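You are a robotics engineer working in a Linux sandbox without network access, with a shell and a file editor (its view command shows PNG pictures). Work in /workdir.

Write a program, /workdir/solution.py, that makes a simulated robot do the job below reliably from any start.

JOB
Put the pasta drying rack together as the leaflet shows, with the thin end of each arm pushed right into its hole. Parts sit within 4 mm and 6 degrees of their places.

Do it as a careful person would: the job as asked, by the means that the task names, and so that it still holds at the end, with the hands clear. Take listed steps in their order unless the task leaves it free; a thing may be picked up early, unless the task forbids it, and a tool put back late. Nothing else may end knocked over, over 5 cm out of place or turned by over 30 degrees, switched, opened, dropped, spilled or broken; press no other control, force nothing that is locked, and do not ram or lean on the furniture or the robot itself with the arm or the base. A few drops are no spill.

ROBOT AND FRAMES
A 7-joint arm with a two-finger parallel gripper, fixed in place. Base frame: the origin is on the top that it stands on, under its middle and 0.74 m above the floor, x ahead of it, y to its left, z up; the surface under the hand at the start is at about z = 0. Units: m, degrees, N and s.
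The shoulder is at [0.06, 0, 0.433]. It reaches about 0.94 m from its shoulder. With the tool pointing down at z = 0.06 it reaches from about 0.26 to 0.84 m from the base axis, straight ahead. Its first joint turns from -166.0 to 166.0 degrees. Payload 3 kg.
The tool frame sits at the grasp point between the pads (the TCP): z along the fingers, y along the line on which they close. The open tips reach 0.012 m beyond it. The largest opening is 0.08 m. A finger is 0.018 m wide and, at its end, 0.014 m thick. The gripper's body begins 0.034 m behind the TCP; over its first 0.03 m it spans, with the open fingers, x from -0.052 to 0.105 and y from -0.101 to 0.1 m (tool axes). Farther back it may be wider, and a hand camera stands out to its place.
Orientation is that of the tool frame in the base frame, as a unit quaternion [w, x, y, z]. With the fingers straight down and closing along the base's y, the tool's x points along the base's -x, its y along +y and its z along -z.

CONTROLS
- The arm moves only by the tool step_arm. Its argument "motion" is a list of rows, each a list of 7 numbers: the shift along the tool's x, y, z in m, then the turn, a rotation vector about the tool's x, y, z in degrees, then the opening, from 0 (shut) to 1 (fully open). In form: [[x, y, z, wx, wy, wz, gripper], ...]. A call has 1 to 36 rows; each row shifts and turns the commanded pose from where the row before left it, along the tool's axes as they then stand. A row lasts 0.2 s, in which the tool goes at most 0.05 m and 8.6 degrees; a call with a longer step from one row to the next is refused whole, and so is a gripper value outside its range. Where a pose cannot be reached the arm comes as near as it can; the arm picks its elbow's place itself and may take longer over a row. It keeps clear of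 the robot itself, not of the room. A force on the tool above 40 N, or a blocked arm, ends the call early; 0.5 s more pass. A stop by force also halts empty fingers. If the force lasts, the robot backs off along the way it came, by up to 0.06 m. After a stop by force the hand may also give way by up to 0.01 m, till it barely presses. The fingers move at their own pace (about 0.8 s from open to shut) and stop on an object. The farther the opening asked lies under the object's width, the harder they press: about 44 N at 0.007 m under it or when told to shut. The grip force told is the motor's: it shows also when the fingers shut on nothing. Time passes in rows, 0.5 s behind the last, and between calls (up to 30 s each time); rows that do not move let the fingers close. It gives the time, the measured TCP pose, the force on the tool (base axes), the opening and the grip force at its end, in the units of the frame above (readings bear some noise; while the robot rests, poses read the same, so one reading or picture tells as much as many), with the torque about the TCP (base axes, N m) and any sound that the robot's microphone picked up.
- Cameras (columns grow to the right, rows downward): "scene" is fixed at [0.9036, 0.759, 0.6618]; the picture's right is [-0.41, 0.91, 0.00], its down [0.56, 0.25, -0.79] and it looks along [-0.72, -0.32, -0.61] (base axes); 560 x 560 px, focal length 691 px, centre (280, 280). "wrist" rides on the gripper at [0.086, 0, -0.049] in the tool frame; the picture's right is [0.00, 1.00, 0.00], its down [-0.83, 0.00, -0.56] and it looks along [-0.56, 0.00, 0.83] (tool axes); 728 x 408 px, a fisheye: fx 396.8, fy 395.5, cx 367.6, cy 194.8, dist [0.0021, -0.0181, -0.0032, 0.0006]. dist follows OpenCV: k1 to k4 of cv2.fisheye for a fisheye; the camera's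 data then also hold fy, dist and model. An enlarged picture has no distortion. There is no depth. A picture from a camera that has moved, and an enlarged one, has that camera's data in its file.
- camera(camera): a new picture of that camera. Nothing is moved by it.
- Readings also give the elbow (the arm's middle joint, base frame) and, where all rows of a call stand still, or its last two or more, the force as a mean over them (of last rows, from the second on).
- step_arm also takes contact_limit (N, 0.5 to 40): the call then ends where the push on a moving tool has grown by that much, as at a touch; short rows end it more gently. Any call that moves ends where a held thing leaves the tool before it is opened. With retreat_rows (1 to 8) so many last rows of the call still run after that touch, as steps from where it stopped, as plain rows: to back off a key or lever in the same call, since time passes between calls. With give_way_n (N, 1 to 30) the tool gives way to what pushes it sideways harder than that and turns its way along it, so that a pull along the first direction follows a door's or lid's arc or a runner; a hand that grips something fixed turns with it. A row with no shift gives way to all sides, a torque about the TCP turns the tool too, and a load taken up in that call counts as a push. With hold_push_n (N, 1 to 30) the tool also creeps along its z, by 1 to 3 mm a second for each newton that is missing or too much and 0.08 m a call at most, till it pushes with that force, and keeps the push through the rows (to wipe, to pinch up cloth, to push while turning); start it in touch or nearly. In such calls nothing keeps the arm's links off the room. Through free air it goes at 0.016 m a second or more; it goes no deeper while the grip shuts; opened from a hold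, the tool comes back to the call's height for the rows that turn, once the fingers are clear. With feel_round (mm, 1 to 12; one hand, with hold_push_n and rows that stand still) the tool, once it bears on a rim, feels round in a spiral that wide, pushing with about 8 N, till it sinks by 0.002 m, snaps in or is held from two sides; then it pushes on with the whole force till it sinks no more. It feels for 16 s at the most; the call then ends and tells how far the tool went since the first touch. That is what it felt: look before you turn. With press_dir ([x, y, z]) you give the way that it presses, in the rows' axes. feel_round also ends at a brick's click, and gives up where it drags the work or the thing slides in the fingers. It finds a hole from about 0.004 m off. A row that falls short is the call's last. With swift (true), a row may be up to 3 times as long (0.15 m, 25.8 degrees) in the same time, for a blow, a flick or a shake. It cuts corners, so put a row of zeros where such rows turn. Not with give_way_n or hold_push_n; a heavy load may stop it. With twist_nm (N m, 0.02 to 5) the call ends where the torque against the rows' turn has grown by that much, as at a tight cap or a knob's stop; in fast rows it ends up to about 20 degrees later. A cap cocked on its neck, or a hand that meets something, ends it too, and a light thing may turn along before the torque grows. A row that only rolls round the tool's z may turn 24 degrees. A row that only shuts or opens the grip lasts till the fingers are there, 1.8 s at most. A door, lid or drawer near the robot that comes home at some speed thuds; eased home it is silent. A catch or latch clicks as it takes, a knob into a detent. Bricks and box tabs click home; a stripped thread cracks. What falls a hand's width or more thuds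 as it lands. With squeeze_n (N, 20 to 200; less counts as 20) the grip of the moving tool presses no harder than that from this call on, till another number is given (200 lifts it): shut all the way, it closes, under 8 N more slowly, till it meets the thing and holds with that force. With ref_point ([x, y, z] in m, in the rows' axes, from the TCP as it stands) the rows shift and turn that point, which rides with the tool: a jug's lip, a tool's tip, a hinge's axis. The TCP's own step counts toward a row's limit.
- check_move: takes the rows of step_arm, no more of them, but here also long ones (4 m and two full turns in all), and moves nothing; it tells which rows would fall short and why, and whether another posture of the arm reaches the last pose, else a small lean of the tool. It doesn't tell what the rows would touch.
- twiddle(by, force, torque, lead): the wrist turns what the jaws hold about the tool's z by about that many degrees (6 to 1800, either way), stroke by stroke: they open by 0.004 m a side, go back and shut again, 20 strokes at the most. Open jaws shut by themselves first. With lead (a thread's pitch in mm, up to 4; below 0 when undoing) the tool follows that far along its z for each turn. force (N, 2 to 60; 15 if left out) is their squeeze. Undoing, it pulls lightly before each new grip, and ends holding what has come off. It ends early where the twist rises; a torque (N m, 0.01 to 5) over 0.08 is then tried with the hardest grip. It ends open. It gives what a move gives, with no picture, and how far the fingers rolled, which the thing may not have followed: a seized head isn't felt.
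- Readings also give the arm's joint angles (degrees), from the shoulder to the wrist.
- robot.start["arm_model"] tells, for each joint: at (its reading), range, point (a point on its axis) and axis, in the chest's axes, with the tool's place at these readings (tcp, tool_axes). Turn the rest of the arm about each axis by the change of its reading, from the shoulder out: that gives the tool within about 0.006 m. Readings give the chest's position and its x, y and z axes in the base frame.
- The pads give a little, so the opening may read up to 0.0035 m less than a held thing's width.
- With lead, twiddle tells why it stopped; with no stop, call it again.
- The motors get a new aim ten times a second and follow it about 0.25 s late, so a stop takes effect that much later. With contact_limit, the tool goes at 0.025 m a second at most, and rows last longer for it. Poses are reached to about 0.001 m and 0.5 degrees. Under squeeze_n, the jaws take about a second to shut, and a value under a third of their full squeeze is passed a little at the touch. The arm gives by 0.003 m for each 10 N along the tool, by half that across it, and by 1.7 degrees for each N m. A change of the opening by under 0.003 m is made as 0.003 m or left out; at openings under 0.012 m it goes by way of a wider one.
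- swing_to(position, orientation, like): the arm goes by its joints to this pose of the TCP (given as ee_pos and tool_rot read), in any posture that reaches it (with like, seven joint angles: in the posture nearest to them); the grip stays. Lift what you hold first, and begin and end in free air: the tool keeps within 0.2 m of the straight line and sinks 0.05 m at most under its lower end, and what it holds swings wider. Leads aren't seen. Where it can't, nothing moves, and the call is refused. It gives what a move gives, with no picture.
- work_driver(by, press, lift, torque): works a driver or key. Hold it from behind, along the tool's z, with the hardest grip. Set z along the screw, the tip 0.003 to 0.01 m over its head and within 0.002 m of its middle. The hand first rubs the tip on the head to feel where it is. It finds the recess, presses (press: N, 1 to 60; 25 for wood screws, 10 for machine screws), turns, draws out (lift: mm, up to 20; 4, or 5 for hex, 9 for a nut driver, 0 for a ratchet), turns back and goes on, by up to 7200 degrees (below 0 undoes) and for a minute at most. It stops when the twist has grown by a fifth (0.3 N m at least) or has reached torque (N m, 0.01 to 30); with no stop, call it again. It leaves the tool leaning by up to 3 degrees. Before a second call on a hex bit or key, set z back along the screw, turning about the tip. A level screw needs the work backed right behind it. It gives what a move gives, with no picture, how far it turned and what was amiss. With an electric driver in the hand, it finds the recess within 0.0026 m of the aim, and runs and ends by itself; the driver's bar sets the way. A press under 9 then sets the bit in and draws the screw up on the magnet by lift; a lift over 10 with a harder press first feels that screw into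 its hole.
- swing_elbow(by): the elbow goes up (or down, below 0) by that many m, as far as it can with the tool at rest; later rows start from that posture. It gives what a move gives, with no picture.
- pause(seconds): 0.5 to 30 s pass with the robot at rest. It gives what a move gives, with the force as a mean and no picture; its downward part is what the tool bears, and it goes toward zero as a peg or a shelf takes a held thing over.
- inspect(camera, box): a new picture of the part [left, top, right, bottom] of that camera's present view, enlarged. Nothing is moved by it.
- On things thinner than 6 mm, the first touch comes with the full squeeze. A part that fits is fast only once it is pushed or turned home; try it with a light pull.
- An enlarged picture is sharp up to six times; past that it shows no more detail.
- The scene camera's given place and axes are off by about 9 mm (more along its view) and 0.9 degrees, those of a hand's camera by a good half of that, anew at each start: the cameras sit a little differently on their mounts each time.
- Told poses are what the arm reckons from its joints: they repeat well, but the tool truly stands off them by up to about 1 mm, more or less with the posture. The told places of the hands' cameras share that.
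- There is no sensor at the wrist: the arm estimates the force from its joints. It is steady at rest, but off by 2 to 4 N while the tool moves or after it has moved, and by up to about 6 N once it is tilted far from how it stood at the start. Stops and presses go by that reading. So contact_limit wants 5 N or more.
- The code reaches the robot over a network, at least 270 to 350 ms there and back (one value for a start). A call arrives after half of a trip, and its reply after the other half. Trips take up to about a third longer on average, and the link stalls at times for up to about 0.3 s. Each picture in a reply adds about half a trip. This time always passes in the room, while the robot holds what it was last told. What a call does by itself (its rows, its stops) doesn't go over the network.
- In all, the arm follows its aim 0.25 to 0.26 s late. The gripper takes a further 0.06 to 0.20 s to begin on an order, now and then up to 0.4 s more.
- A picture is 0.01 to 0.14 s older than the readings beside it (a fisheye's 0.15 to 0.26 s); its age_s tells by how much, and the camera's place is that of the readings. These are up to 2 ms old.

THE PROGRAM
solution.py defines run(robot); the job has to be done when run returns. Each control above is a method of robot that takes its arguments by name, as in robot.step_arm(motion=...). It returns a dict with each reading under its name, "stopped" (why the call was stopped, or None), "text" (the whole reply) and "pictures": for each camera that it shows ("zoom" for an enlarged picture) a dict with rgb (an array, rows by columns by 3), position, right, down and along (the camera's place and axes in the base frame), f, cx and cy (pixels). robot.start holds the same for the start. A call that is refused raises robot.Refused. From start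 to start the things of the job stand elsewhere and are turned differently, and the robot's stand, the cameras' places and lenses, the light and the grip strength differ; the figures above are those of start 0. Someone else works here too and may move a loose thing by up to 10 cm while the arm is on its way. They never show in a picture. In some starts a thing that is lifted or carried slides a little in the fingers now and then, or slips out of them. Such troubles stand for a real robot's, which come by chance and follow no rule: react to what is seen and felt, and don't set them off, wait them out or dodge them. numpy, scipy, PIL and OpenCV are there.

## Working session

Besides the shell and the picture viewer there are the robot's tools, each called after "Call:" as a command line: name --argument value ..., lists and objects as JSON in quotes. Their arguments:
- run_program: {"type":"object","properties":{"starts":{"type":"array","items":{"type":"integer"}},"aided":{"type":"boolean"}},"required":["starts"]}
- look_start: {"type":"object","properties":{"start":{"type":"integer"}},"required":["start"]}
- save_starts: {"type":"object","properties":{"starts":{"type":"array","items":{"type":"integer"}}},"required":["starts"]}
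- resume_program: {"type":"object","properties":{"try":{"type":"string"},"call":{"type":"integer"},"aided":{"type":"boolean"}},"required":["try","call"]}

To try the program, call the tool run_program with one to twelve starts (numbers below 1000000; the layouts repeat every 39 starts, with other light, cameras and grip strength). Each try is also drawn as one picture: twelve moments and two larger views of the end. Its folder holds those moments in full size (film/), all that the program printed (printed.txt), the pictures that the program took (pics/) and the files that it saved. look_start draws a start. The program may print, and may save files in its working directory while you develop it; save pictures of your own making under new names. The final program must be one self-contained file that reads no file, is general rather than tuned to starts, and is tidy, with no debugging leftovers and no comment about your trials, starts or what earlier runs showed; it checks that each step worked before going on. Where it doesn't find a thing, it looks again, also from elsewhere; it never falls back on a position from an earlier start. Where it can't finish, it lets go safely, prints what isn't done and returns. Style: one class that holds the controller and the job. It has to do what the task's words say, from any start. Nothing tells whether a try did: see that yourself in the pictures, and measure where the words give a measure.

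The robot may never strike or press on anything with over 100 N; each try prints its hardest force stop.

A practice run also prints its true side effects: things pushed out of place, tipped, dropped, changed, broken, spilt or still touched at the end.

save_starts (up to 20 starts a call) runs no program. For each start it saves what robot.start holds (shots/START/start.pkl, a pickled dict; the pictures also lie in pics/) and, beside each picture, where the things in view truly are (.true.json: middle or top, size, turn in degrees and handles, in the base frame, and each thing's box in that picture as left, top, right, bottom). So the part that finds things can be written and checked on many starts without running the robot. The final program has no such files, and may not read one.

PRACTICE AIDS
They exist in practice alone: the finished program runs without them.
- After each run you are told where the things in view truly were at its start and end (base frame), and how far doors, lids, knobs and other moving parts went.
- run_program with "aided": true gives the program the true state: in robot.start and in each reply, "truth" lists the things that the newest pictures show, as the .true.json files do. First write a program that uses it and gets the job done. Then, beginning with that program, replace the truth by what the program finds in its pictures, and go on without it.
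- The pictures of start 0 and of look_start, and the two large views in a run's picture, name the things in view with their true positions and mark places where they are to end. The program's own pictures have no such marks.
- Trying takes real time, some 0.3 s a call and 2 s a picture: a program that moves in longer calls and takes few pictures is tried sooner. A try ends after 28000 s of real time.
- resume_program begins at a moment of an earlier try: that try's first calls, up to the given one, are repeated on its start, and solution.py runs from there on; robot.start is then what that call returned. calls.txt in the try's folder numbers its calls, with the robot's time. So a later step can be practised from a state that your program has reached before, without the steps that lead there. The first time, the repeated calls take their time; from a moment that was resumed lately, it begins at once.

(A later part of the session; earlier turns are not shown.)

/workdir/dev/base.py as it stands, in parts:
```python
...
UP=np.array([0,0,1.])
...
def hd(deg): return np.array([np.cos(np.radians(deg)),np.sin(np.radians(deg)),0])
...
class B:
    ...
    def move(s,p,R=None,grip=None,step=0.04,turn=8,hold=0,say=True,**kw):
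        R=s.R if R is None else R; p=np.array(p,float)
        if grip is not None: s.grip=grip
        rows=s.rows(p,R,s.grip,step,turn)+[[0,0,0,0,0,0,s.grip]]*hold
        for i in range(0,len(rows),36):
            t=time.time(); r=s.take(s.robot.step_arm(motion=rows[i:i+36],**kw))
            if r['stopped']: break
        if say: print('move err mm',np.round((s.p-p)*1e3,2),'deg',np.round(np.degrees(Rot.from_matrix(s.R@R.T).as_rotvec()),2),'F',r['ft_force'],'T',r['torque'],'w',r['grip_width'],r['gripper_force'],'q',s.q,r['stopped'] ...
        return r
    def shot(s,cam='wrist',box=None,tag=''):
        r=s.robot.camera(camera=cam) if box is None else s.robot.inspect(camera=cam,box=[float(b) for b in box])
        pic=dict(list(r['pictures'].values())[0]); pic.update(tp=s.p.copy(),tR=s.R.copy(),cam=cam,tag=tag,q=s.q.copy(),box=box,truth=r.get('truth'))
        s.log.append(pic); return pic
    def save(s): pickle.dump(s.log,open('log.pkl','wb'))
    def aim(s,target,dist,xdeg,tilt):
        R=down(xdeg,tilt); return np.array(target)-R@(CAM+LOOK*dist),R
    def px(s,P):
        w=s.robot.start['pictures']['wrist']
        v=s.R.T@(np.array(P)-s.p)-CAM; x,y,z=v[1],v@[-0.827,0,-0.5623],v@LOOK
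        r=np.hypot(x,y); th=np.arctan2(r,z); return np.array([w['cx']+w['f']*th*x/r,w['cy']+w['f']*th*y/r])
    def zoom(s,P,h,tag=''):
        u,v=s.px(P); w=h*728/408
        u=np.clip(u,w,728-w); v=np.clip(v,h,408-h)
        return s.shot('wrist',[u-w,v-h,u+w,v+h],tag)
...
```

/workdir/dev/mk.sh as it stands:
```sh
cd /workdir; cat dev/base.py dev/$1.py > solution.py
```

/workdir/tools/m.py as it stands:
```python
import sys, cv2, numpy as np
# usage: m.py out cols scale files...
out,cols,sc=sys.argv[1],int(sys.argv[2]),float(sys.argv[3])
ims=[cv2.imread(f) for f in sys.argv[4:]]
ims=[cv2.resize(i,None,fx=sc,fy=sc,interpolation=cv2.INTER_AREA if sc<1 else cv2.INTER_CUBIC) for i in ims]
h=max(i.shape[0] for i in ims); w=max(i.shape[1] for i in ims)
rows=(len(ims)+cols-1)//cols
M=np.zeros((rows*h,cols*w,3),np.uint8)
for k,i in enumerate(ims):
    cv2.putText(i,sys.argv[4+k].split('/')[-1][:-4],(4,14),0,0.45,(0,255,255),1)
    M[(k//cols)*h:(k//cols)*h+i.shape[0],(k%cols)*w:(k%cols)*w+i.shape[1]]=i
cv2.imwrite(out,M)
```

Call:
run_program --starts '[9]' --aided true

```text
start 9: the program ran to its end; ended at 24 s after 20 calls; force stops 0; side effects: none; picture: runs/005_start9/film.png
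truly, at the start (base frame, m): rack foot middle [0.561, -0.217, 0.029], turned -45.0 degrees; rack post middle [0.55, 0.013, 0.025], turned 44.0 degrees; rack head middle [0.767, -0.214, 0.036], turned -48.0 degrees; rack arm middle [0.462, -0.112, 0.029], turned -135.0 degrees; rack arm middle [0.43, -0.08, 0.029], turned -135.0 degrees; rack arm middle [0.398, -0.048, 0.029], turned -135.0 degrees; rack arm middle [0.366, -0.017, 0.029], turned -135.0 degrees; rack arm middle [0.668, -0.316, 0.029], turned -135.0 degrees; rack arm middle [0.7, -0.348, 0.029], turned -135.0 degrees; rack arm middle [0.732, -0.379, 0.029], turned -135.0 degrees; rack arm middle [0.764, -0.411, 0.029], turned -135.0 degrees; drying rack board middle [0.597, -0.181, 0.014], turned -45.0 degrees; drying rack leaflet middle [0.65, 0.162, 0.133], turned -47.0 degrees
truly, at the end (base frame, m): rack foot middle [0.561, -0.217, 0.029], turned -45.0 degrees; rack post middle [0.55, 0.013, 0.025], turned 44.0 degrees; rack head middle [0.767, -0.214, 0.036], turned -48.0 degrees; rack arm middle [0.462, -0.112, 0.029], turned -135.0 degrees; rack arm middle [0.43, -0.08, 0.029], turned -135.0 degrees; rack arm middle [0.398, -0.048, 0.029], turned -135.0 degrees; rack arm middle [0.366, -0.017, 0.029], turned -135.0 degrees; rack arm middle [0.668, -0.316, 0.029], turned -135.0 degrees; rack arm middle [0.7, -0.348, 0.029], turned -135.0 degrees; rack arm middle [0.732, -0.379, 0.029], turned -135.0 degrees; rack arm middle [0.764, -0.411, 0.029], turned -135.0 degrees; drying rack board middle [0.597, -0.181, 0.014], turned -45.0 degrees; drying rack leaflet middle [0.65, 0.162, 0.133], turned -47.0 degrees
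-0.46871398,  0.86754608, -0.16634603],
       [ 0.8160996 ,  0.49735196,  0.29431695],
       [ 0.33806604,  0.00219555, -0.94111983]]), 'cam': 'wrist', 'tag': 'hole', 'q': array([  3.6,  23.3, -31.5, 115.1,  25. ,  64.6,  17.8]), 'box': [np.float64(302.3435986935696), np.float64(157.8242260815675), np.float64(430.81418692886376), np.float64(229.8242260815675)]}
move err mm [-0.3  -0.48 -0.87] deg [0.13 0.33 0.41] F [0.5, -1.1, 0.0] T [0.11, 0.03, 0.09] w 0.0801 0.1 q [  3.6  17.3 -24.2 125.2 -18.2  44.3 -66.6] None [] t 16.7 real 2.7
move err mm [ 0.6  -0.28  0.33] deg [ 0.39 -0.13 -0.38] F [1.1, -1.9, 0.6] T [0.04, 0.11, 0.03] w 0.0801 0.1 q [  3.6  17.2 -24.1 125.1 -17.8  44.2 -66.2] None [] t 17.7 real 1.5
1.5190298557281494 1.4553682804107666 (728, 728, 3) {'position': array([ 0.5237, -0.2815,  0.3373]), 'right': array([-0.8628,  0.5056, -0.    ]), 'down': array([0.4893, 0.8349, 0.2522]), 'along': array([ 0.1276,  0.2175, -0.9677]), 'f': 2219.9, 'cx': 360.9, 'cy': 376.8, 'age_s': 0.234, 'tp': array([ 0.5568, -0.2256,  0.2617]), 'tR': array([[-0.47603654, -0.86269067, -0.17074549],
       [-0.8129669 ,  0.50573001, -0.28865546],
       [ 0.33537149,  0.00139988, -0.94208492]]), 'cam': 'wrist', 'tag': 'hole', 'q': array([  3.6,  17.2, -24.1, 125.1, -17.8,  44.2, -66.2]), 'box': [np.float64(303.925504201421), np.float64(156.63765864310594), np.float64(432.39609243671515), np.float64(228.63765864310594)]}
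move err mm [-1.03 -0.5  -0.05] deg [-0.34  0.23  0.  ] F [0.0, -0.9, 0.8] T [0.28, 0.01, 0.19] w 0.0801 0.1 q [ -1.8  16.4 -22.6 138.   12.8  27.5 -35. ] None [] t 21.3 real 2.1
move err mm [ 0.07  0.8  -0.05] deg [-0.11 -0.23  0.23] F [-0.3, -0.8, 1.1] T [0.11, -0.06, 0.17] w 0.0801 0.2 q [ -2.   16.4 -22.2 138.1  13.4  27.1 -35.5] None [] t 22.3 real 0.7
1.8905653953552246 1.3944826126098633 (728, 728, 3) {'position': array([ 0.42  , -0.2161,  0.2531]), 'right': array([-0.0018,  1.    , -0.0031]), 'down': array([0.8252, 0.0032, 0.5649]), 'along': array([ 0.5649, -0.0016, -0.8252]), 'f': 2223.0, 'cx': 370.3, 'cy': 369.9, 'age_s': 0.233, 'tp': array([ 0.5065, -0.2162,  0.2037]), 'tR': array([[-0.999984  , -0.00399596,  0.00400396],
       [-0.00400396,  0.99999   , -0.00199198],
       [-0.00399596, -0.00200798, -0.99999   ]]), 'cam': 'wrist', 'tag': 'hole', 'q': array([ -2. ,  16.4, -22.2, 138.1,  13.4,  27.1, -35.5]), 'box': [np.float64(302.25087044714456), np.float64(157.7178992662545), np.float64(430.7214586824387), np.float64(229.7178992662545)]}
```

```bash
cd /workdir; ls runs/005_start9; cut -c1-330 runs/005_start9/printed.txt | grep -v '^  ' | head -50; python3 tools/m.py out/a.png 2 0.8 runs/005_start9/pics/00[1256]*.png
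```

```text
calls.txt
film
film.png
log.pkl
pics
printed.txt
solution.py
<class 'list'> [{'name': 'rack foot', 'centre': [0.561, -0.217, 0.029], 'size': [0.176, 0.176, 0.034], 'yaw': -45.0, 'tilt': 0, 'foot_top_z': [0.012, 0.046]}, {'name': 'rack post', 'centre': [0.55, 0.013, 0.025], 'size': [0.026, 0.026, 0.228], 'yaw': 44.0, 'tilt': 90, 'foot_top_z': [0.012, 0.038]}, {'name': 'rack 
move err mm [-0.3 -0.2  0.1] deg [0. 0. 0.] F [-0.2, -1.3, -0.6] T [0.17, 0.12, -0.15] w 0.0801 0.0 q [  8.2 -15.6 -24.7 147.2  -8.8  47.3  -9.7] None [] t 0.9 real 1.0
time: 0.9
ee_pos: [0.4698, -0.1201, 0.3499]
tool_rot: [0.0, 0.0, 1.0, 0.0]
ft_force: [-0.2, -1.3, -0.6]
torque: [0.17, 0.12, -0.15]
grip_width: 0.0801
gripper_force: 0.0
joint angles: [8.2, -15.6, -24.7, 147.2, -8.8, 47.3, -9.7]
elbow: [0.053, -0.0359, 0.758]
joints allow a turn about the tool's z of: [130.0, -230.0]
chest position: [-0.0001, -0.0, 0.4329]
chest axes: [[1.0, 0.0, 0.0], [0.0, 1.0, 0.0], [0.0, 0.0, 1.0]]
dict_keys(['stopped', 'text', 'time', 'ee_pos', 'tool_rot', 'ft_force', 'torque', 'grip_width', 'gripper_force', 'joint angles', 'elbow', "joints allow a turn about the tool's z of", 'chest position', 'chest axes', 'truth', 'pictures'])
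move err mm [-0.2  0.   0.2] deg [0. 0. 0.] F [-0.1, -1.1, -1.0] T [0.12, 0.14, -0.11] w 0.0801 0.1 q [  8.2 -15.5 -24.7 147.2  -8.7  47.4  -9.7] None [] t 1.9 real 0.6
move err mm [0.4 0.6 0. ] deg [0. 0. 0.] F [-0.1, -1.3, -0.6] T [0.09, 0.09, -0.02] w 0.0801 0.2 q [  8.3 -15.4 -24.6 147.1  -8.7  47.3  -9.7] None [] t 3.0 real 0.7
move err mm [-0.4  0.   0. ] deg [0. 0. 0.] F [-0.1, -0.7, -0.6] T [0.03, 0.09, -0.03] w 0.0801 0.0 q [  8.3 -15.4 -24.6 147.1  -8.7  47.3  -9.7] None [] t 4.1 real 0.8
move err mm [ 0.9 -0.2 -0. ] deg [0.07 0.19 0.22] F [0.0, 1.2, 0.7] T [-0.18, -0.16, 0.25] w 0.0801 0.0 q [  1.5  37.2 -25.4  85.4   2.   92.1 -24.2] None [] t 5.9 real 1.2
move err mm [-0.5  0.1 -0. ] deg [ 0.12 -0.39 -0.4 ] F [-0.3, 0.3, 0.4] T [-0.12, -0.3, 0.16] w 0.0801 0.0 q [  1.6  36.6 -25.4  86.4   2.3  91.4 -23.8] None [] t 7.0 real 1.3
1.860825538635254 1.3502042293548584 (728, 728, 3) {'position': array([ 0.5584, -0.2165,  0.3962]), 'right': array([ 5.e-03,  1.e+00, -6.e-04]), 'down': array([ 1.    , -0.005 ,  0.0079]), 'along': array([ 7.9e-03, -8.0e-04, -1.0e+00]), 'f': 2219.9, 'cx': 369.8, 'cy': 372.3, 'age_s': 0.209, 'tp': array([ 0.6031, -0.2169,  0.3073
move err mm [-0.3  -0.62 -0.37] deg [-0.33  0.27  0.12] F [0.2, -0.3, 2.1] T [0.27, 0.09, 0.07] w 0.0801 0.0 q [  3.6  23.6 -31.6 114.9  24.7  64.9  17.7] None [] t 10.5 real 1.5
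move err mm [0.1  0.48 0.83] deg [-0.15 -0.23 -0.18] F [-1.1, 0.3, 0.6] T [0.13, -0.11, -0.05] w 0.0801 0.0 q [  3.6  23.3 -31.5 115.1  25.   64.6  17.8] None [] t 11.6 real 0.7
1.7599940299987793 1.3356218338012695 (728, 728, 3) {'position': array([ 0.5238, -0.1523,  0.338 ]), 'right': array([8.679e-01, 4.967e-01, 4.000e-04]), 'down': array([ 0.481 , -0.8404,  0.2495]), 'along': array([ 0.1243, -0.2164, -0.9684]), 'f': 2219.9, 'cx': 369.8, 'cy': 369.8, 'age_s': 0.208, 'tp': array([ 0.5563, -0.2082,  0.
move err mm [-0.3  -0.48 -0.87] deg [0.13 0.33 0.41] F [0.5, -1.1, 0.0] T [0.11, 0.03, 0.09] w 0.0801 0.1 q [  3.6  17.3 -24.2 125.2 -18.2  44.3 -66.6] None [] t 16.7 real 2.7
move err mm [ 0.6  -0.28  0.33] deg [ 0.39 -0.13 -0.38] F [1.1, -1.9, 0.6] T [0.04, 0.11, 0.03] w 0.0801 0.1 q [  3.6  17.2 -24.1 125.1 -17.8  44.2 -66.2] None [] t 17.7 real 1.5
1.5190298557281494 1.4553682804107666 (728, 728, 3) {'position': array([ 0.5237, -0.2815,  0.3373]), 'right': array([-0.8628,  0.5056, -0.    ]), 'down': array([0.4893, 0.8349, 0.2522]), 'along': array([ 0.1276,  0.2175, -0.9677]), 'f': 2219.9, 'cx': 360.9, 'cy': 376.8, 'age_s': 0.234, 'tp': array([ 0.5568, -0.2256,  0.2617]), '
move err mm [-1.03 -0.5  -0.05] deg [-0.34  0.23  0.  ] F [0.0, -0.9, 0.8] T [0.28, 0.01, 0.19] w 0.0801 0.1 q [ -1.8  16.4 -22.6 138.   12.8  27.5 -35. ] None [] t 21.3 real 2.1
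move err mm [ 0.07  0.8  -0.05] deg [-0.11 -0.23  0.23] F [-0.3, -0.8, 1.1] T [0.11, -0.06, 0.17] w 0.0801 0.2 q [ -2.   16.4 -22.2 138.1  13.4  27.1 -35.5] None [] t 22.3 real 0.7
1.8905653953552246 1.3944826126098633 (728, 728, 3) {'position': array([ 0.42  , -0.2161,  0.2531]), 'right': array([-0.0018,  1.    , -0.0031]), 'down': array([0.8252, 0.0032, 0.5649]), 'along': array([ 0.5649, -0.0016, -0.8252]), 'f': 2223.0, 'cx': 370.3, 'cy': 369.9, 'age_s': 0.233, 'tp': array([ 0.5065, -0.2162,  0.2037]), '[ WARN:0@0.009] global loadsave.cpp:275 findDecoder imread_('runs/005_start9/pics/00[1256]*.png'): can't open/read file: check file path/integrity
Traceback (most recent call last):
  File "/workdir/tools/m.py", line 5, in <module>
    ims=[cv2.resize(i,None,fx=sc,fy=sc,interpolation=cv2.INTER_AREA if sc<1 else cv2.INTER_CUBIC) for i in ims]
         ~~~~~~~~~~^^^^^^^^^^^^^^^^^^^^^^^^^^^^^^^^^^^^^^^^^^^^^^^^^^^^^^^^^^^^^^^^^^^^^^^^^^^^^^
cv2.error: OpenCV(4.12.0) /io/opencv/modules/imgproc/src/resize.cpp:4208: error: (-215:Assertion failed) !ssize.empty() in function 'resize'
```

View /workdir/out/a.png

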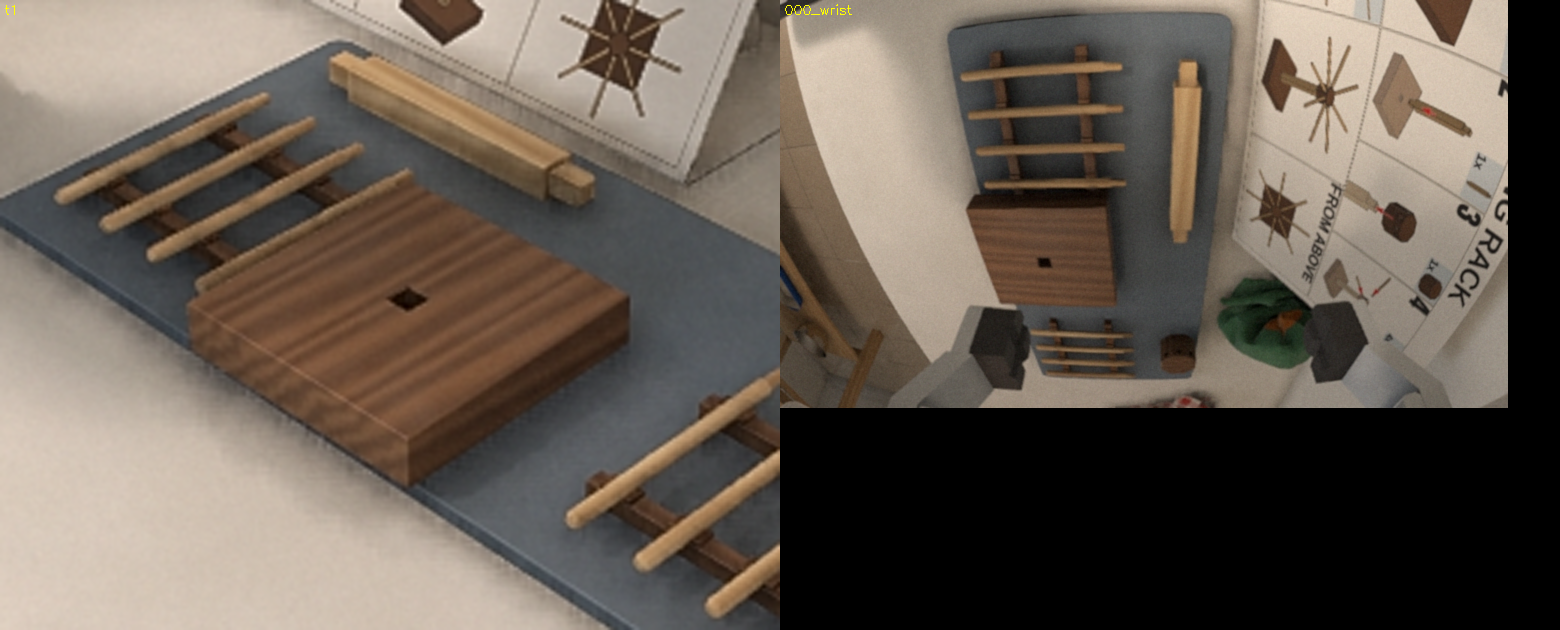

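```bash
cd /workdir; ls runs/005_start9/pics | head -30; cat > tools/lg.py <<'E'
import sys, cv2, numpy as np, pickle, glob
# usage: lg.py run cols scale idx...
d=glob.glob('runs/%03d_*'%int(sys.argv[1]))[0]
L=pickle.load(open(d+'/log.pkl','rb'))
cols,sc=int(sys.argv[2]),float(sys.argv[3])
idx=[int(a) for a in sys.argv[4:]] or range(len(L))
ims=[]
for k in idx:
    i=L[k]['rgb'][:,:,::-1].copy()
    i=cv2.resize(i,None,fx=sc,fy=sc,interpolation=cv2.INTER_AREA if sc<1 else cv2.INTER_CUBIC)
    cv2.putText(i,'%d %s'%(k,L[k].get('tag','')),(4,14),0,0.5,(0,255,255),1); ims.append(i)
rows=[ims[i:i+cols] for i in range(0,len(ims),cols)]
W=max(sum(i.shape[1] for i in r) for r in rows); H=sum(max(i.shape[0] for i in r) for r in rows)
M=np.zeros((H,W,3),np.uint8); y=0
for r in rows:
    x=0
    for i in r: M[y:y+i.shape[0],x:x+i.shape[1]]=i; x+=i.shape[1]
    y+=max(i.shape[0] for i in r)
cv2.imwrite('out/a.png',M); print(len(L),M.shape)
E
python3 tools/lg.py 5 2 0.8 0 2 1 7
```

```text
000_scene.json
000_scene.png
000_wrist.json
000_wrist.png
008_wrist.json
008_wrist.png
009_zoom.json
009_zoom.png
013_wrist.json
013_wrist.png
014_zoom.json
014_zoom.png
018_wrist.json
018_wrist.png
019_zoom.json
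019_zoom.png
023_wrist.json
023_wrist.png
024_zoom.json
024_zoom.png
8 (908, 1164, 3)
```

View /workdir/out/a.png

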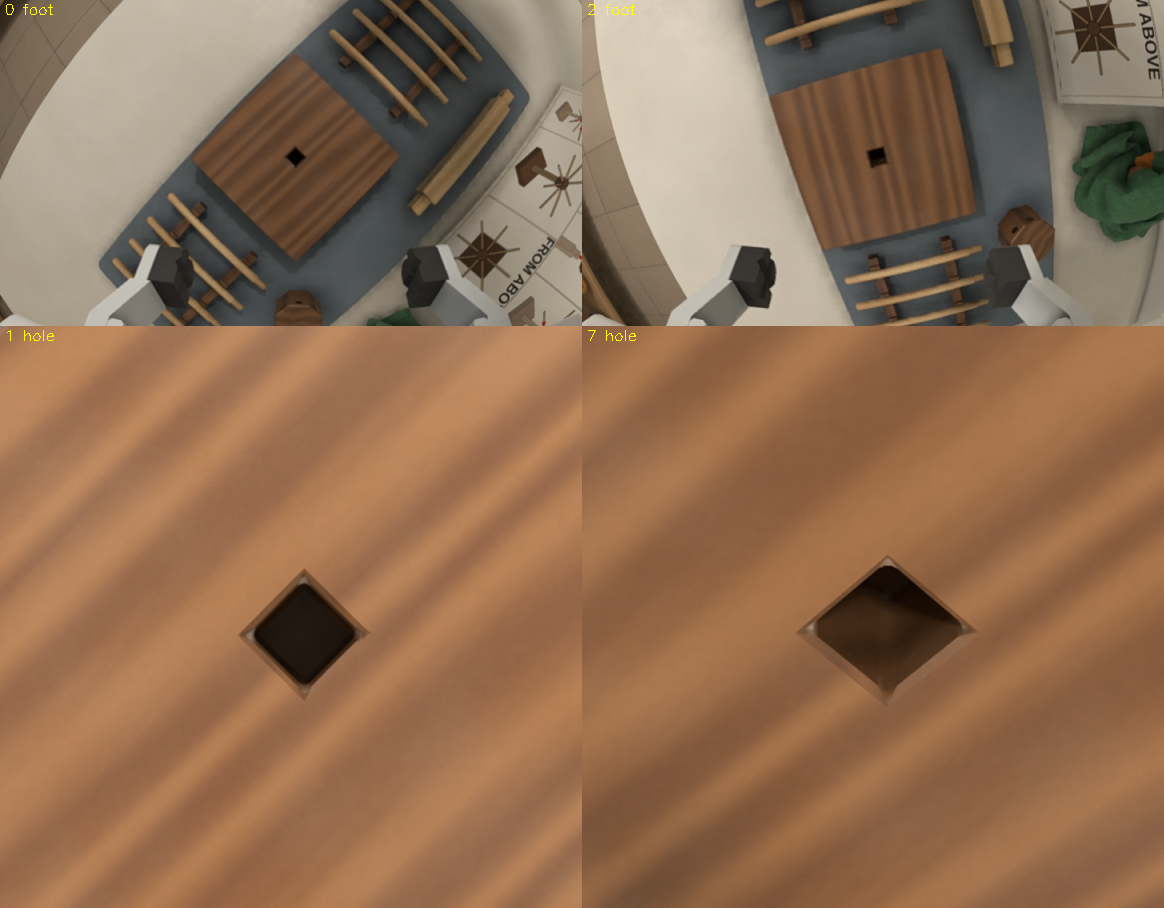

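```bash
cd /workdir; python3 - <<'E'
s=open('dev/base.py').read()
s=s.replace("rows=s.rows(p,R,s.grip,step,turn)+","rows=s.rows(p,R,s.grip,step,turn,*((s.cp,s.cR) if s.chain else (None,None)))+")
s=s.replace("s.n=0","s.n=0; s.chain=True")
s=s.replace("        if say: print('move","        s.cp,s.cR=(p.copy(),R.copy()) if not r['stopped'] else (s.p.copy(),s.R.copy())\n        if say: print('move")
s=s.replace("R=s.R if R is None else R; p=np.array(p,float)","R=s.cR if R is None else R; p=np.array(p,float)")
s=s.replace("r['stopped'],list(r.get('pictures',{})),'t %.1f real %.1f'%(r['time'],time.time()-t))","r['stopped'],'t %.1f'%(r['time']))")
s=s.replace("u,v=s.px(P); w=h*728/408","u,v=s.px(P); w=h")
open('dev/base.py','w').write(s)
E
cat > dev/e2.py <<'E'
def run(robot):
    b=B(robot)
    foot=np.array([0.561,-0.217,0.046]); head=np.array([0.767,-0.214,0.04]); post=np.array([0.55,0.013,0.025])
    ax=hd(-46)
    for xd,tl,d in [(180,34,0.35),(120,20,0.3),(240,20,0.3),(180,0,0.25),(90,10,0.25),(225,34,0.25)]:
        p,R=b.aim(foot,d,xd,tl); b.move(p,R); b.move(p,R,hold=2)
        b.shot(tag='foot'); b.zoom(foot,60,'hole')
    for e in (1,-1):
        P=post+ax*e*0.1
        for xd,tl,d in [(224,34,0.2),(224,0,0.2)]:
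            p,R=b.aim(P,d,xd,tl); b.move(p+UP*0.0,R,hold=2); b.zoom(P,70,'post%d'%e)
    p,R=b.aim(post,0.3,224,20); b.move(p,R,hold=2); b.shot(tag='post');b.zoom(post,180,'post')
    for xd,tl,d in [(180,34,0.2),(180,-15,0.2),(225,-15,0.2)]:
        p,R=b.aim(head,d,xd,tl); b.move(p+UP*0.1,R);b.move(p,R,hold=2); b.zoom(head,90,'head')
    tip=np.array([0.43,-0.08,0.029])+hd(45)*0.07
    p,R=b.aim(tip,0.15,135,20); b.move(b.cp+UP*0.15); b.move(p+UP*0.1,R);b.move(p,R,hold=2); b.zoom(tip,70,'tip')
    P=np.array([0.43,-0.08,0.029]);p,R=b.aim(P,0.25,135,34);b.move(p,R,hold=2); b.zoom(P,160,'arm')
    b.shot('scene')
    z=b.shot('wrist',[20,20,120,120]); print({k:v for k,v in z.items() if k not in('rgb','truth')})
    z=b.shot('wrist',[200,300,500,400]); print(z['rgb'].shape,{k:v for k,v in z.items() if k not in('rgb','truth')})
    b.save()
E
sh dev/mk.sh e2
```

```text
(no output)
```

Call:
run_program --starts '[9]' --aided true

```text
start 9: the program ran to its end; ended at 74 s after 53 calls; force stops 0; side effects: none; picture: runs/006_start9/film.png
truly, at the start (base frame, m): rack foot middle [0.561, -0.217, 0.029], turned -45.0 degrees; rack post middle [0.55, 0.013, 0.025], turned 44.0 degrees; rack head middle [0.767, -0.214, 0.036], turned -48.0 degrees; rack arm middle [0.462, -0.112, 0.029], turned -135.0 degrees; rack arm middle [0.43, -0.08, 0.029], turned -135.0 degrees; rack arm middle [0.398, -0.048, 0.029], turned -135.0 degrees; rack arm middle [0.366, -0.017, 0.029], turned -135.0 degrees; rack arm middle [0.668, -0.316, 0.029], turned -135.0 degrees; rack arm middle [0.7, -0.348, 0.029], turned -135.0 degrees; rack arm middle [0.732, -0.379, 0.029], turned -135.0 degrees; rack arm middle [0.764, -0.411, 0.029], turned -135.0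 degrees; drying rack board middle [0.597, -0.181, 0.014], turned -45.0 degrees; drying rack leaflet middle [0.65, 0.162, 0.133], turned -47.0 degrees
truly, at the end (base frame, m): rack foot middle [0.561, -0.217, 0.029], turned -45.0 degrees; rack post middle [0.55, 0.013, 0.025], turned 44.0 degrees; rack head middle [0.767, -0.214, 0.036], turned -48.0 degrees; rack arm middle [0.462, -0.112, 0.029], turned -135.0 degrees; rack arm middle [0.43, -0.08, 0.029], turned -135.0 degrees; rack arm middle [0.398, -0.048, 0.029], turned -135.0 degrees; rack arm middle [0.366, -0.017, 0.029], turned -135.0 degrees; rack arm middle [0.668, -0.316, 0.029], turned -135.0 degrees; rack arm middle [0.7, -0.348, 0.029], turned -135.0 degrees; rack arm middle [0.732, -0.379, 0.029], turned -135.0 degrees; rack arm middle [0.764, -0.411, 0.029], turned -135.0 degrees; drying rack board middle [0.597, -0.181, 0.014], turned -45.0 degrees; drying rack leaflet middle [0.65, 0.162, 0.133], turned -47.0 degrees
.4 -23.9] None t 52.0
move err mm [-71.92  38.2   35.01] deg [ 1.15 -3.5  11.5 ] F [-0.2, -0.2, 0.9] T [0.08, 0.15, -0.02] w 0.0801 0.1 q [-14.3  16.5  -2.6 125.7  25.6  23.7 -50.4] None t 55.1
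move err mm [-66.72  41.2   35.31] deg [ 1.16 -3.27 11.39] F [0.0, 0.6, -0.9] T [0.06, 0.15, -0.09] w 0.0801 0.1 q [-18.3  29.9   3.5 122.7  32.7  13.4 -57.8] None t 57.1
move err mm [-65.52  41.48  35.31] deg [ 1.15 -3.29 11.47] F [-0.9, 0.6, 1.0] T [0.22, 0.19, -0.18] w 0.0801 0.0 q [-31.   24.1   9.2 110.9  20.5  41.9 -94.4] None t 59.7
move err mm [-59.32  45.38  35.31] deg [ 1.17 -3.27 11.21] F [-0.6, -1.7, 0.6] T [0.25, 0.03, -0.05] w 0.0801 0.0 q [-30.8  35.7  10.3 109.3  21.8  32.  -97.4] None t 61.6
move err mm [-68.12  40.58  35.01] deg [ 1.13 -3.16 11.22] F [0.7, 0.5, -1.2] T [0.28, 0.46, -0.03] w 0.0801 0.0 q [-31.7  19.4   9.4 110.1  19.5  47.3 -92.3] None t 63.8
move err mm [-97.35  -5.05  24.94] deg [ 1.16 -3.54 11.39] F [0.2, -0.9, 1.0] T [0.12, -0.03, -0.03] w 0.0801 0.2 q [-17.9  -2.1   5.8 155.2  13.9  43.6   9.4] None t 67.0
move err mm [-92.05  -2.95  24.44] deg [ 1.16 -3.54 11.39] F [-0.5, 1.6, 1.3] T [-0.1, -0.11, 0.23] w 0.0801 0.1 q [-17.4  17.7   6.5 152.   17.1  27.    5.8] None t 68.9
move err mm [-83.98 -11.82  21.1 ] deg [ 1.13 -3.54 11.18] F [-0.2, 2.1, -0.3] T [-0.03, -0.03, 0.0] w 0.0801 0.1 q [-23.7   7.1  -0.8 145.5   8.9  59.    1.5] None t 71.3
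{'position': array([ 0.3343, -0.0998,  0.2994]), 'right': array([0.556 , 0.8294, 0.0545]), 'down': array([ 0.8288, -0.5581,  0.0392]), 'along': array([ 0.063 ,  0.0234, -0.9977]), 'f': 1109.2, 'cx': 1541.1, 'cy': 875.8, 'age_s': 0.226, 'tp': array([ 0.3764, -0.1222,  0.2114]), 'tR': array([[-0.72113541,  0.55497892, -0.41468316],
       [ 0.44752651,  0.83008887,  0.33267475],
       [ 0.52885135,  0.05432183, -0.84697425]]), 'cam': 'wrist', 'tag': '', 'q': array([-23.7,   7.1,  -0.8, 145.5,   8.9,  59. ,   1.5]), 'box': [20, 20, 120, 120]}
(728, 728, 3) {'position': array([ 0.3343, -0.0998,  0.2994]), 'right': array([0.556 , 0.8294, 0.0545]), 'down': array([ 0.8288, -0.5581,  0.0392]), 'along': array([ 0.063 ,  0.0234, -0.9977]), 'f': 821.7, 'cx': 411.8, 'cy': -1.0, 'age_s': 0.22, 'tp': array([ 0.3764, -0.1222,  0.2114]), 'tR': array([[-0.72113541,  0.55497892, -0.41468316],
       [ 0.44752651,  0.83008887,  0.33267475],
       [ 0.52885135,  0.05432183, -0.84697425]]), 'cam': 'wrist', 'tag': '', 'q': array([-23.7,   7.1,  -0.8, 145.5,   8.9,  59. ,   1.5]), 'box': [200, 300, 500, 400]}
```

```bash
cd /workdir; cut -c1-420 runs/006*/printed.txt | grep -v '^  ' | sed 's/T \[.*\] w/w/' ; python3 tools/lg.py 6 3 0.8 12 13 14 15 18 19 20 21 22
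```

```text
move err mm [0.4 0.3 0.3] deg [ 0.03 -0.17  0.11] F [0.7, 0.3, 2.1] w 0.0801 0.0 q [  1.6  36.8 -25.4  86.    2.   91.7 -24.2] None t 1.7
move err mm [0.1 0.3 0.3] deg [-0.08 -0.17  0.14] F [0.9, 0.7, 2.3] w 0.0801 0.0 q [  1.7  36.7 -25.4  86.3   1.9  91.5 -24. ] None t 3.2
move err mm [-0.1  -0.22  0.33] deg [ 0.25 -0.07  0.02] F [-0.4, 0.7, 0.6] w 0.0801 0.1 q [  3.3  23.5 -31.4 114.9  25.2  65.   17.3] None t 6.8
move err mm [-0.1  -0.22  0.23] deg [ 0.27 -0.08  0.11] F [-0.7, 0.9, 0.5] w 0.0801 0.1 q [  3.3  23.6 -31.4 114.8  25.2  65.   17.2] None t 8.3
move err mm [0.1  0.12 0.03] deg [ 0.1  -0.1   0.32] F [0.8, -0.8, -0.3] w 0.0801 0.1 q [  3.3  17.  -23.8 125.3 -18.5  44.1 -66.1] None t 13.2
move err mm [ 0.1   0.02 -0.07] deg [0.11 0.01 0.04] F [1.0, -0.7, -0.3] w 0.0801 0.0 q [  3.4  17.1 -23.8 125.3 -18.4  44.2 -65.9] None t 14.7
move err mm [-0.52 -0.3   0.25] deg [ 0.11 -0.11 -0.11] F [0.6, -0.4, 1.2] w 0.0801 0.0 q [ -2.6  16.3 -21.8 137.9  13.4  27.5 -35.6] None t 18.2
move err mm [-0.43 -0.3   0.35] deg [ 0.11 -0.    0.23] F [0.6, -0.4, 1.3] w 0.0801 0.1 q [ -2.6  16.4 -21.9 137.9  13.3  27.5 -35.7] None t 19.7
move err mm [0.   0.65 0.07] deg [-0.26  0.02 -0.24] F [-1.1, 0.0, 0.9] w 0.0801 0.0 q [  9.3  23.7 -31.5 125.9  32.8  42.   43.6] None t 24.0
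move err mm [0.   0.55 0.27] deg [-0.34 -0.09  0.07] F [-0.9, 0.2, 0.9] w 0.0801 0.0 q [  9.2  23.7 -31.5 125.9  32.8  41.9  43.3] None t 25.4
move err mm [0.22 0.82 0.2 ] deg [ 0.16 -0.05  0.11] F [0.3, -0.8, 0.4] w 0.0801 0.1 q [  7.3  33.1 -20.4 109.4 -19.5  60.2 -44.2] None t 31.0
move err mm [0.22 0.62 0.2 ] deg [ 0.11 -0.1  -0.13] F [0.6, -0.8, 0.8] w 0.0801 0.0 q [  7.3  33.1 -20.5 109.3 -19.4  60.2 -44. ] None t 32.4
move err mm [-0.31  0.76 -0.7 ] deg [-0.05 -0.04 -0.02] F [2.1, -1.1, 0.1] w 0.0801 0.1 q [ 15.4  47.9 -14.2  93.  -11.9  67.  -33.3] None t 35.8
move err mm [-0.13  0.61 -0.2 ] deg [-0.19  0.17  0.05] F [1.3, -0.5, -0.1] w 0.0801 0.1 q [ -4.6  29.7  -3.1 126.5   3.3  24.  -54.4] None t 38.5
move err mm [-0.28  0.39 -0.4 ] deg [-0.23  0.04 -0.06] F [2.2, -1.8, 0.2] w 0.0801 0.1 q [ 27.1  33.2  -8.2 118.8 -10.8  60.2 -16.8] None t 41.5
move err mm [-0.2   0.25 -1.  ] deg [-0.17 -0.19  0.16] F [0.0, 1.4, 1.4] w 0.0801 0.1 q [ 10.5  16.9  -0.8 153.1   0.4   9.9 -34.9] None t 44.3
move err mm [-0.19 -0.03 -0.07] deg [-0.17  0.03 -0.23] F [-0.4, -0.7, 0.8] w 0.0801 0.0 q [ 14.4  14.4 -10.  129.1 -12.8  53.1 -30.2] None t 46.9
move err mm [-69.65  57.8   -2.9 ] deg [ 1.16 -3.46 11.65] F [-0.5, 0.8, 0.1] w 0.0801 0.0 q [ -5.7  73.5 -14.6  25.9   2.4 109.6 -25.1] None t 50.7
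move err mm [-68.55  60.9   42.1 ] deg [ 1.16 -3.46 11.65] F [1.0, -0.7, 2.3] w 0.0801 0.0 q [ -5.7  76.7 -13.2  27.9   1.7 104.4 -23.9] None t 52.0
move err mm [-71.92  38.2   35.01] deg [ 1.15 -3.5  11.5 ] F [-0.2, -0.2, 0.9] w 0.0801 0.1 q [-14.3  16.5  -2.6 125.7  25.6  23.7 -50.4] None t 55.1
move err mm [-66.72  41.2   35.31] deg [ 1.16 -3.27 11.39] F [0.0, 0.6, -0.9] w 0.0801 0.1 q [-18.3  29.9   3.5 122.7  32.7  13.4 -57.8] None t 57.1
move err mm [-65.52  41.48  35.31] deg [ 1.15 -3.29 11.47] F [-0.9, 0.6, 1.0] w 0.0801 0.0 q [-31.   24.1   9.2 110.9  20.5  41.9 -94.4] None t 59.7
move err mm [-59.32  45.38  35.31] deg [ 1.17 -3.27 11.21] F [-0.6, -1.7, 0.6] w 0.0801 0.0 q [-30.8  35.7  10.3 109.3  21.8  32.  -97.4] None t 61.6
move err mm [-68.12  40.58  35.01] deg [ 1.13 -3.16 11.22] F [0.7, 0.5, -1.2] w 0.0801 0.0 q [-31.7  19.4   9.4 110.1  19.5  47.3 -92.3] None t 63.8
move err mm [-97.35  -5.05  24.94] deg [ 1.16 -3.54 11.39] F [0.2, -0.9, 1.0] w 0.0801 0.2 q [-17.9  -2.1   5.8 155.2  13.9  43.6   9.4] None t 67.0
move err mm [-92.05  -2.95  24.44] deg [ 1.16 -3.54 11.39] F [-0.5, 1.6, 1.3] w 0.0801 0.1 q [-17.4  17.7   6.5 152.   17.1  27.    5.8] None t 68.9
move err mm [-83.98 -11.82  21.1 ] deg [ 1.13 -3.54 11.18] F [-0.2, 2.1, -0.3] w 0.0801 0.1 q [-23.7   7.1  -0.8 145.5   8.9  59.    1.5] None t 71.3
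{'position': array([ 0.3343, -0.0998,  0.2994]), 'right': array([0.556 , 0.8294, 0.0545]), 'down': array([ 0.8288, -0.5581,  0.0392]), 'along': array([ 0.063 ,  0.0234, -0.9977]), 'f': 1109.2, 'cx': 1541.1, 'cy': 875.8, 'age_s': 0.226, 'tp': array([ 0.3764, -0.1222,  0.2114]), 'tR': array([[-0.72113541,  0.55497892, -0.41468316],
(728, 728, 3) {'position': array([ 0.3343, -0.0998,  0.2994]), 'right': array([0.556 , 0.8294, 0.0545]), 'down': array([ 0.8288, -0.5581,  0.0392]), 'along': array([ 0.063 ,  0.0234, -0.9977]), 'f': 821.7, 'cx': 411.8, 'cy': -1.0, 'age_s': 0.22, 'tp': array([ 0.3764, -0.1222,  0.2114]), 'tR': array([[-0.72113541,  0.55497892, -0.41468316],
26 (1746, 1746, 3)
```

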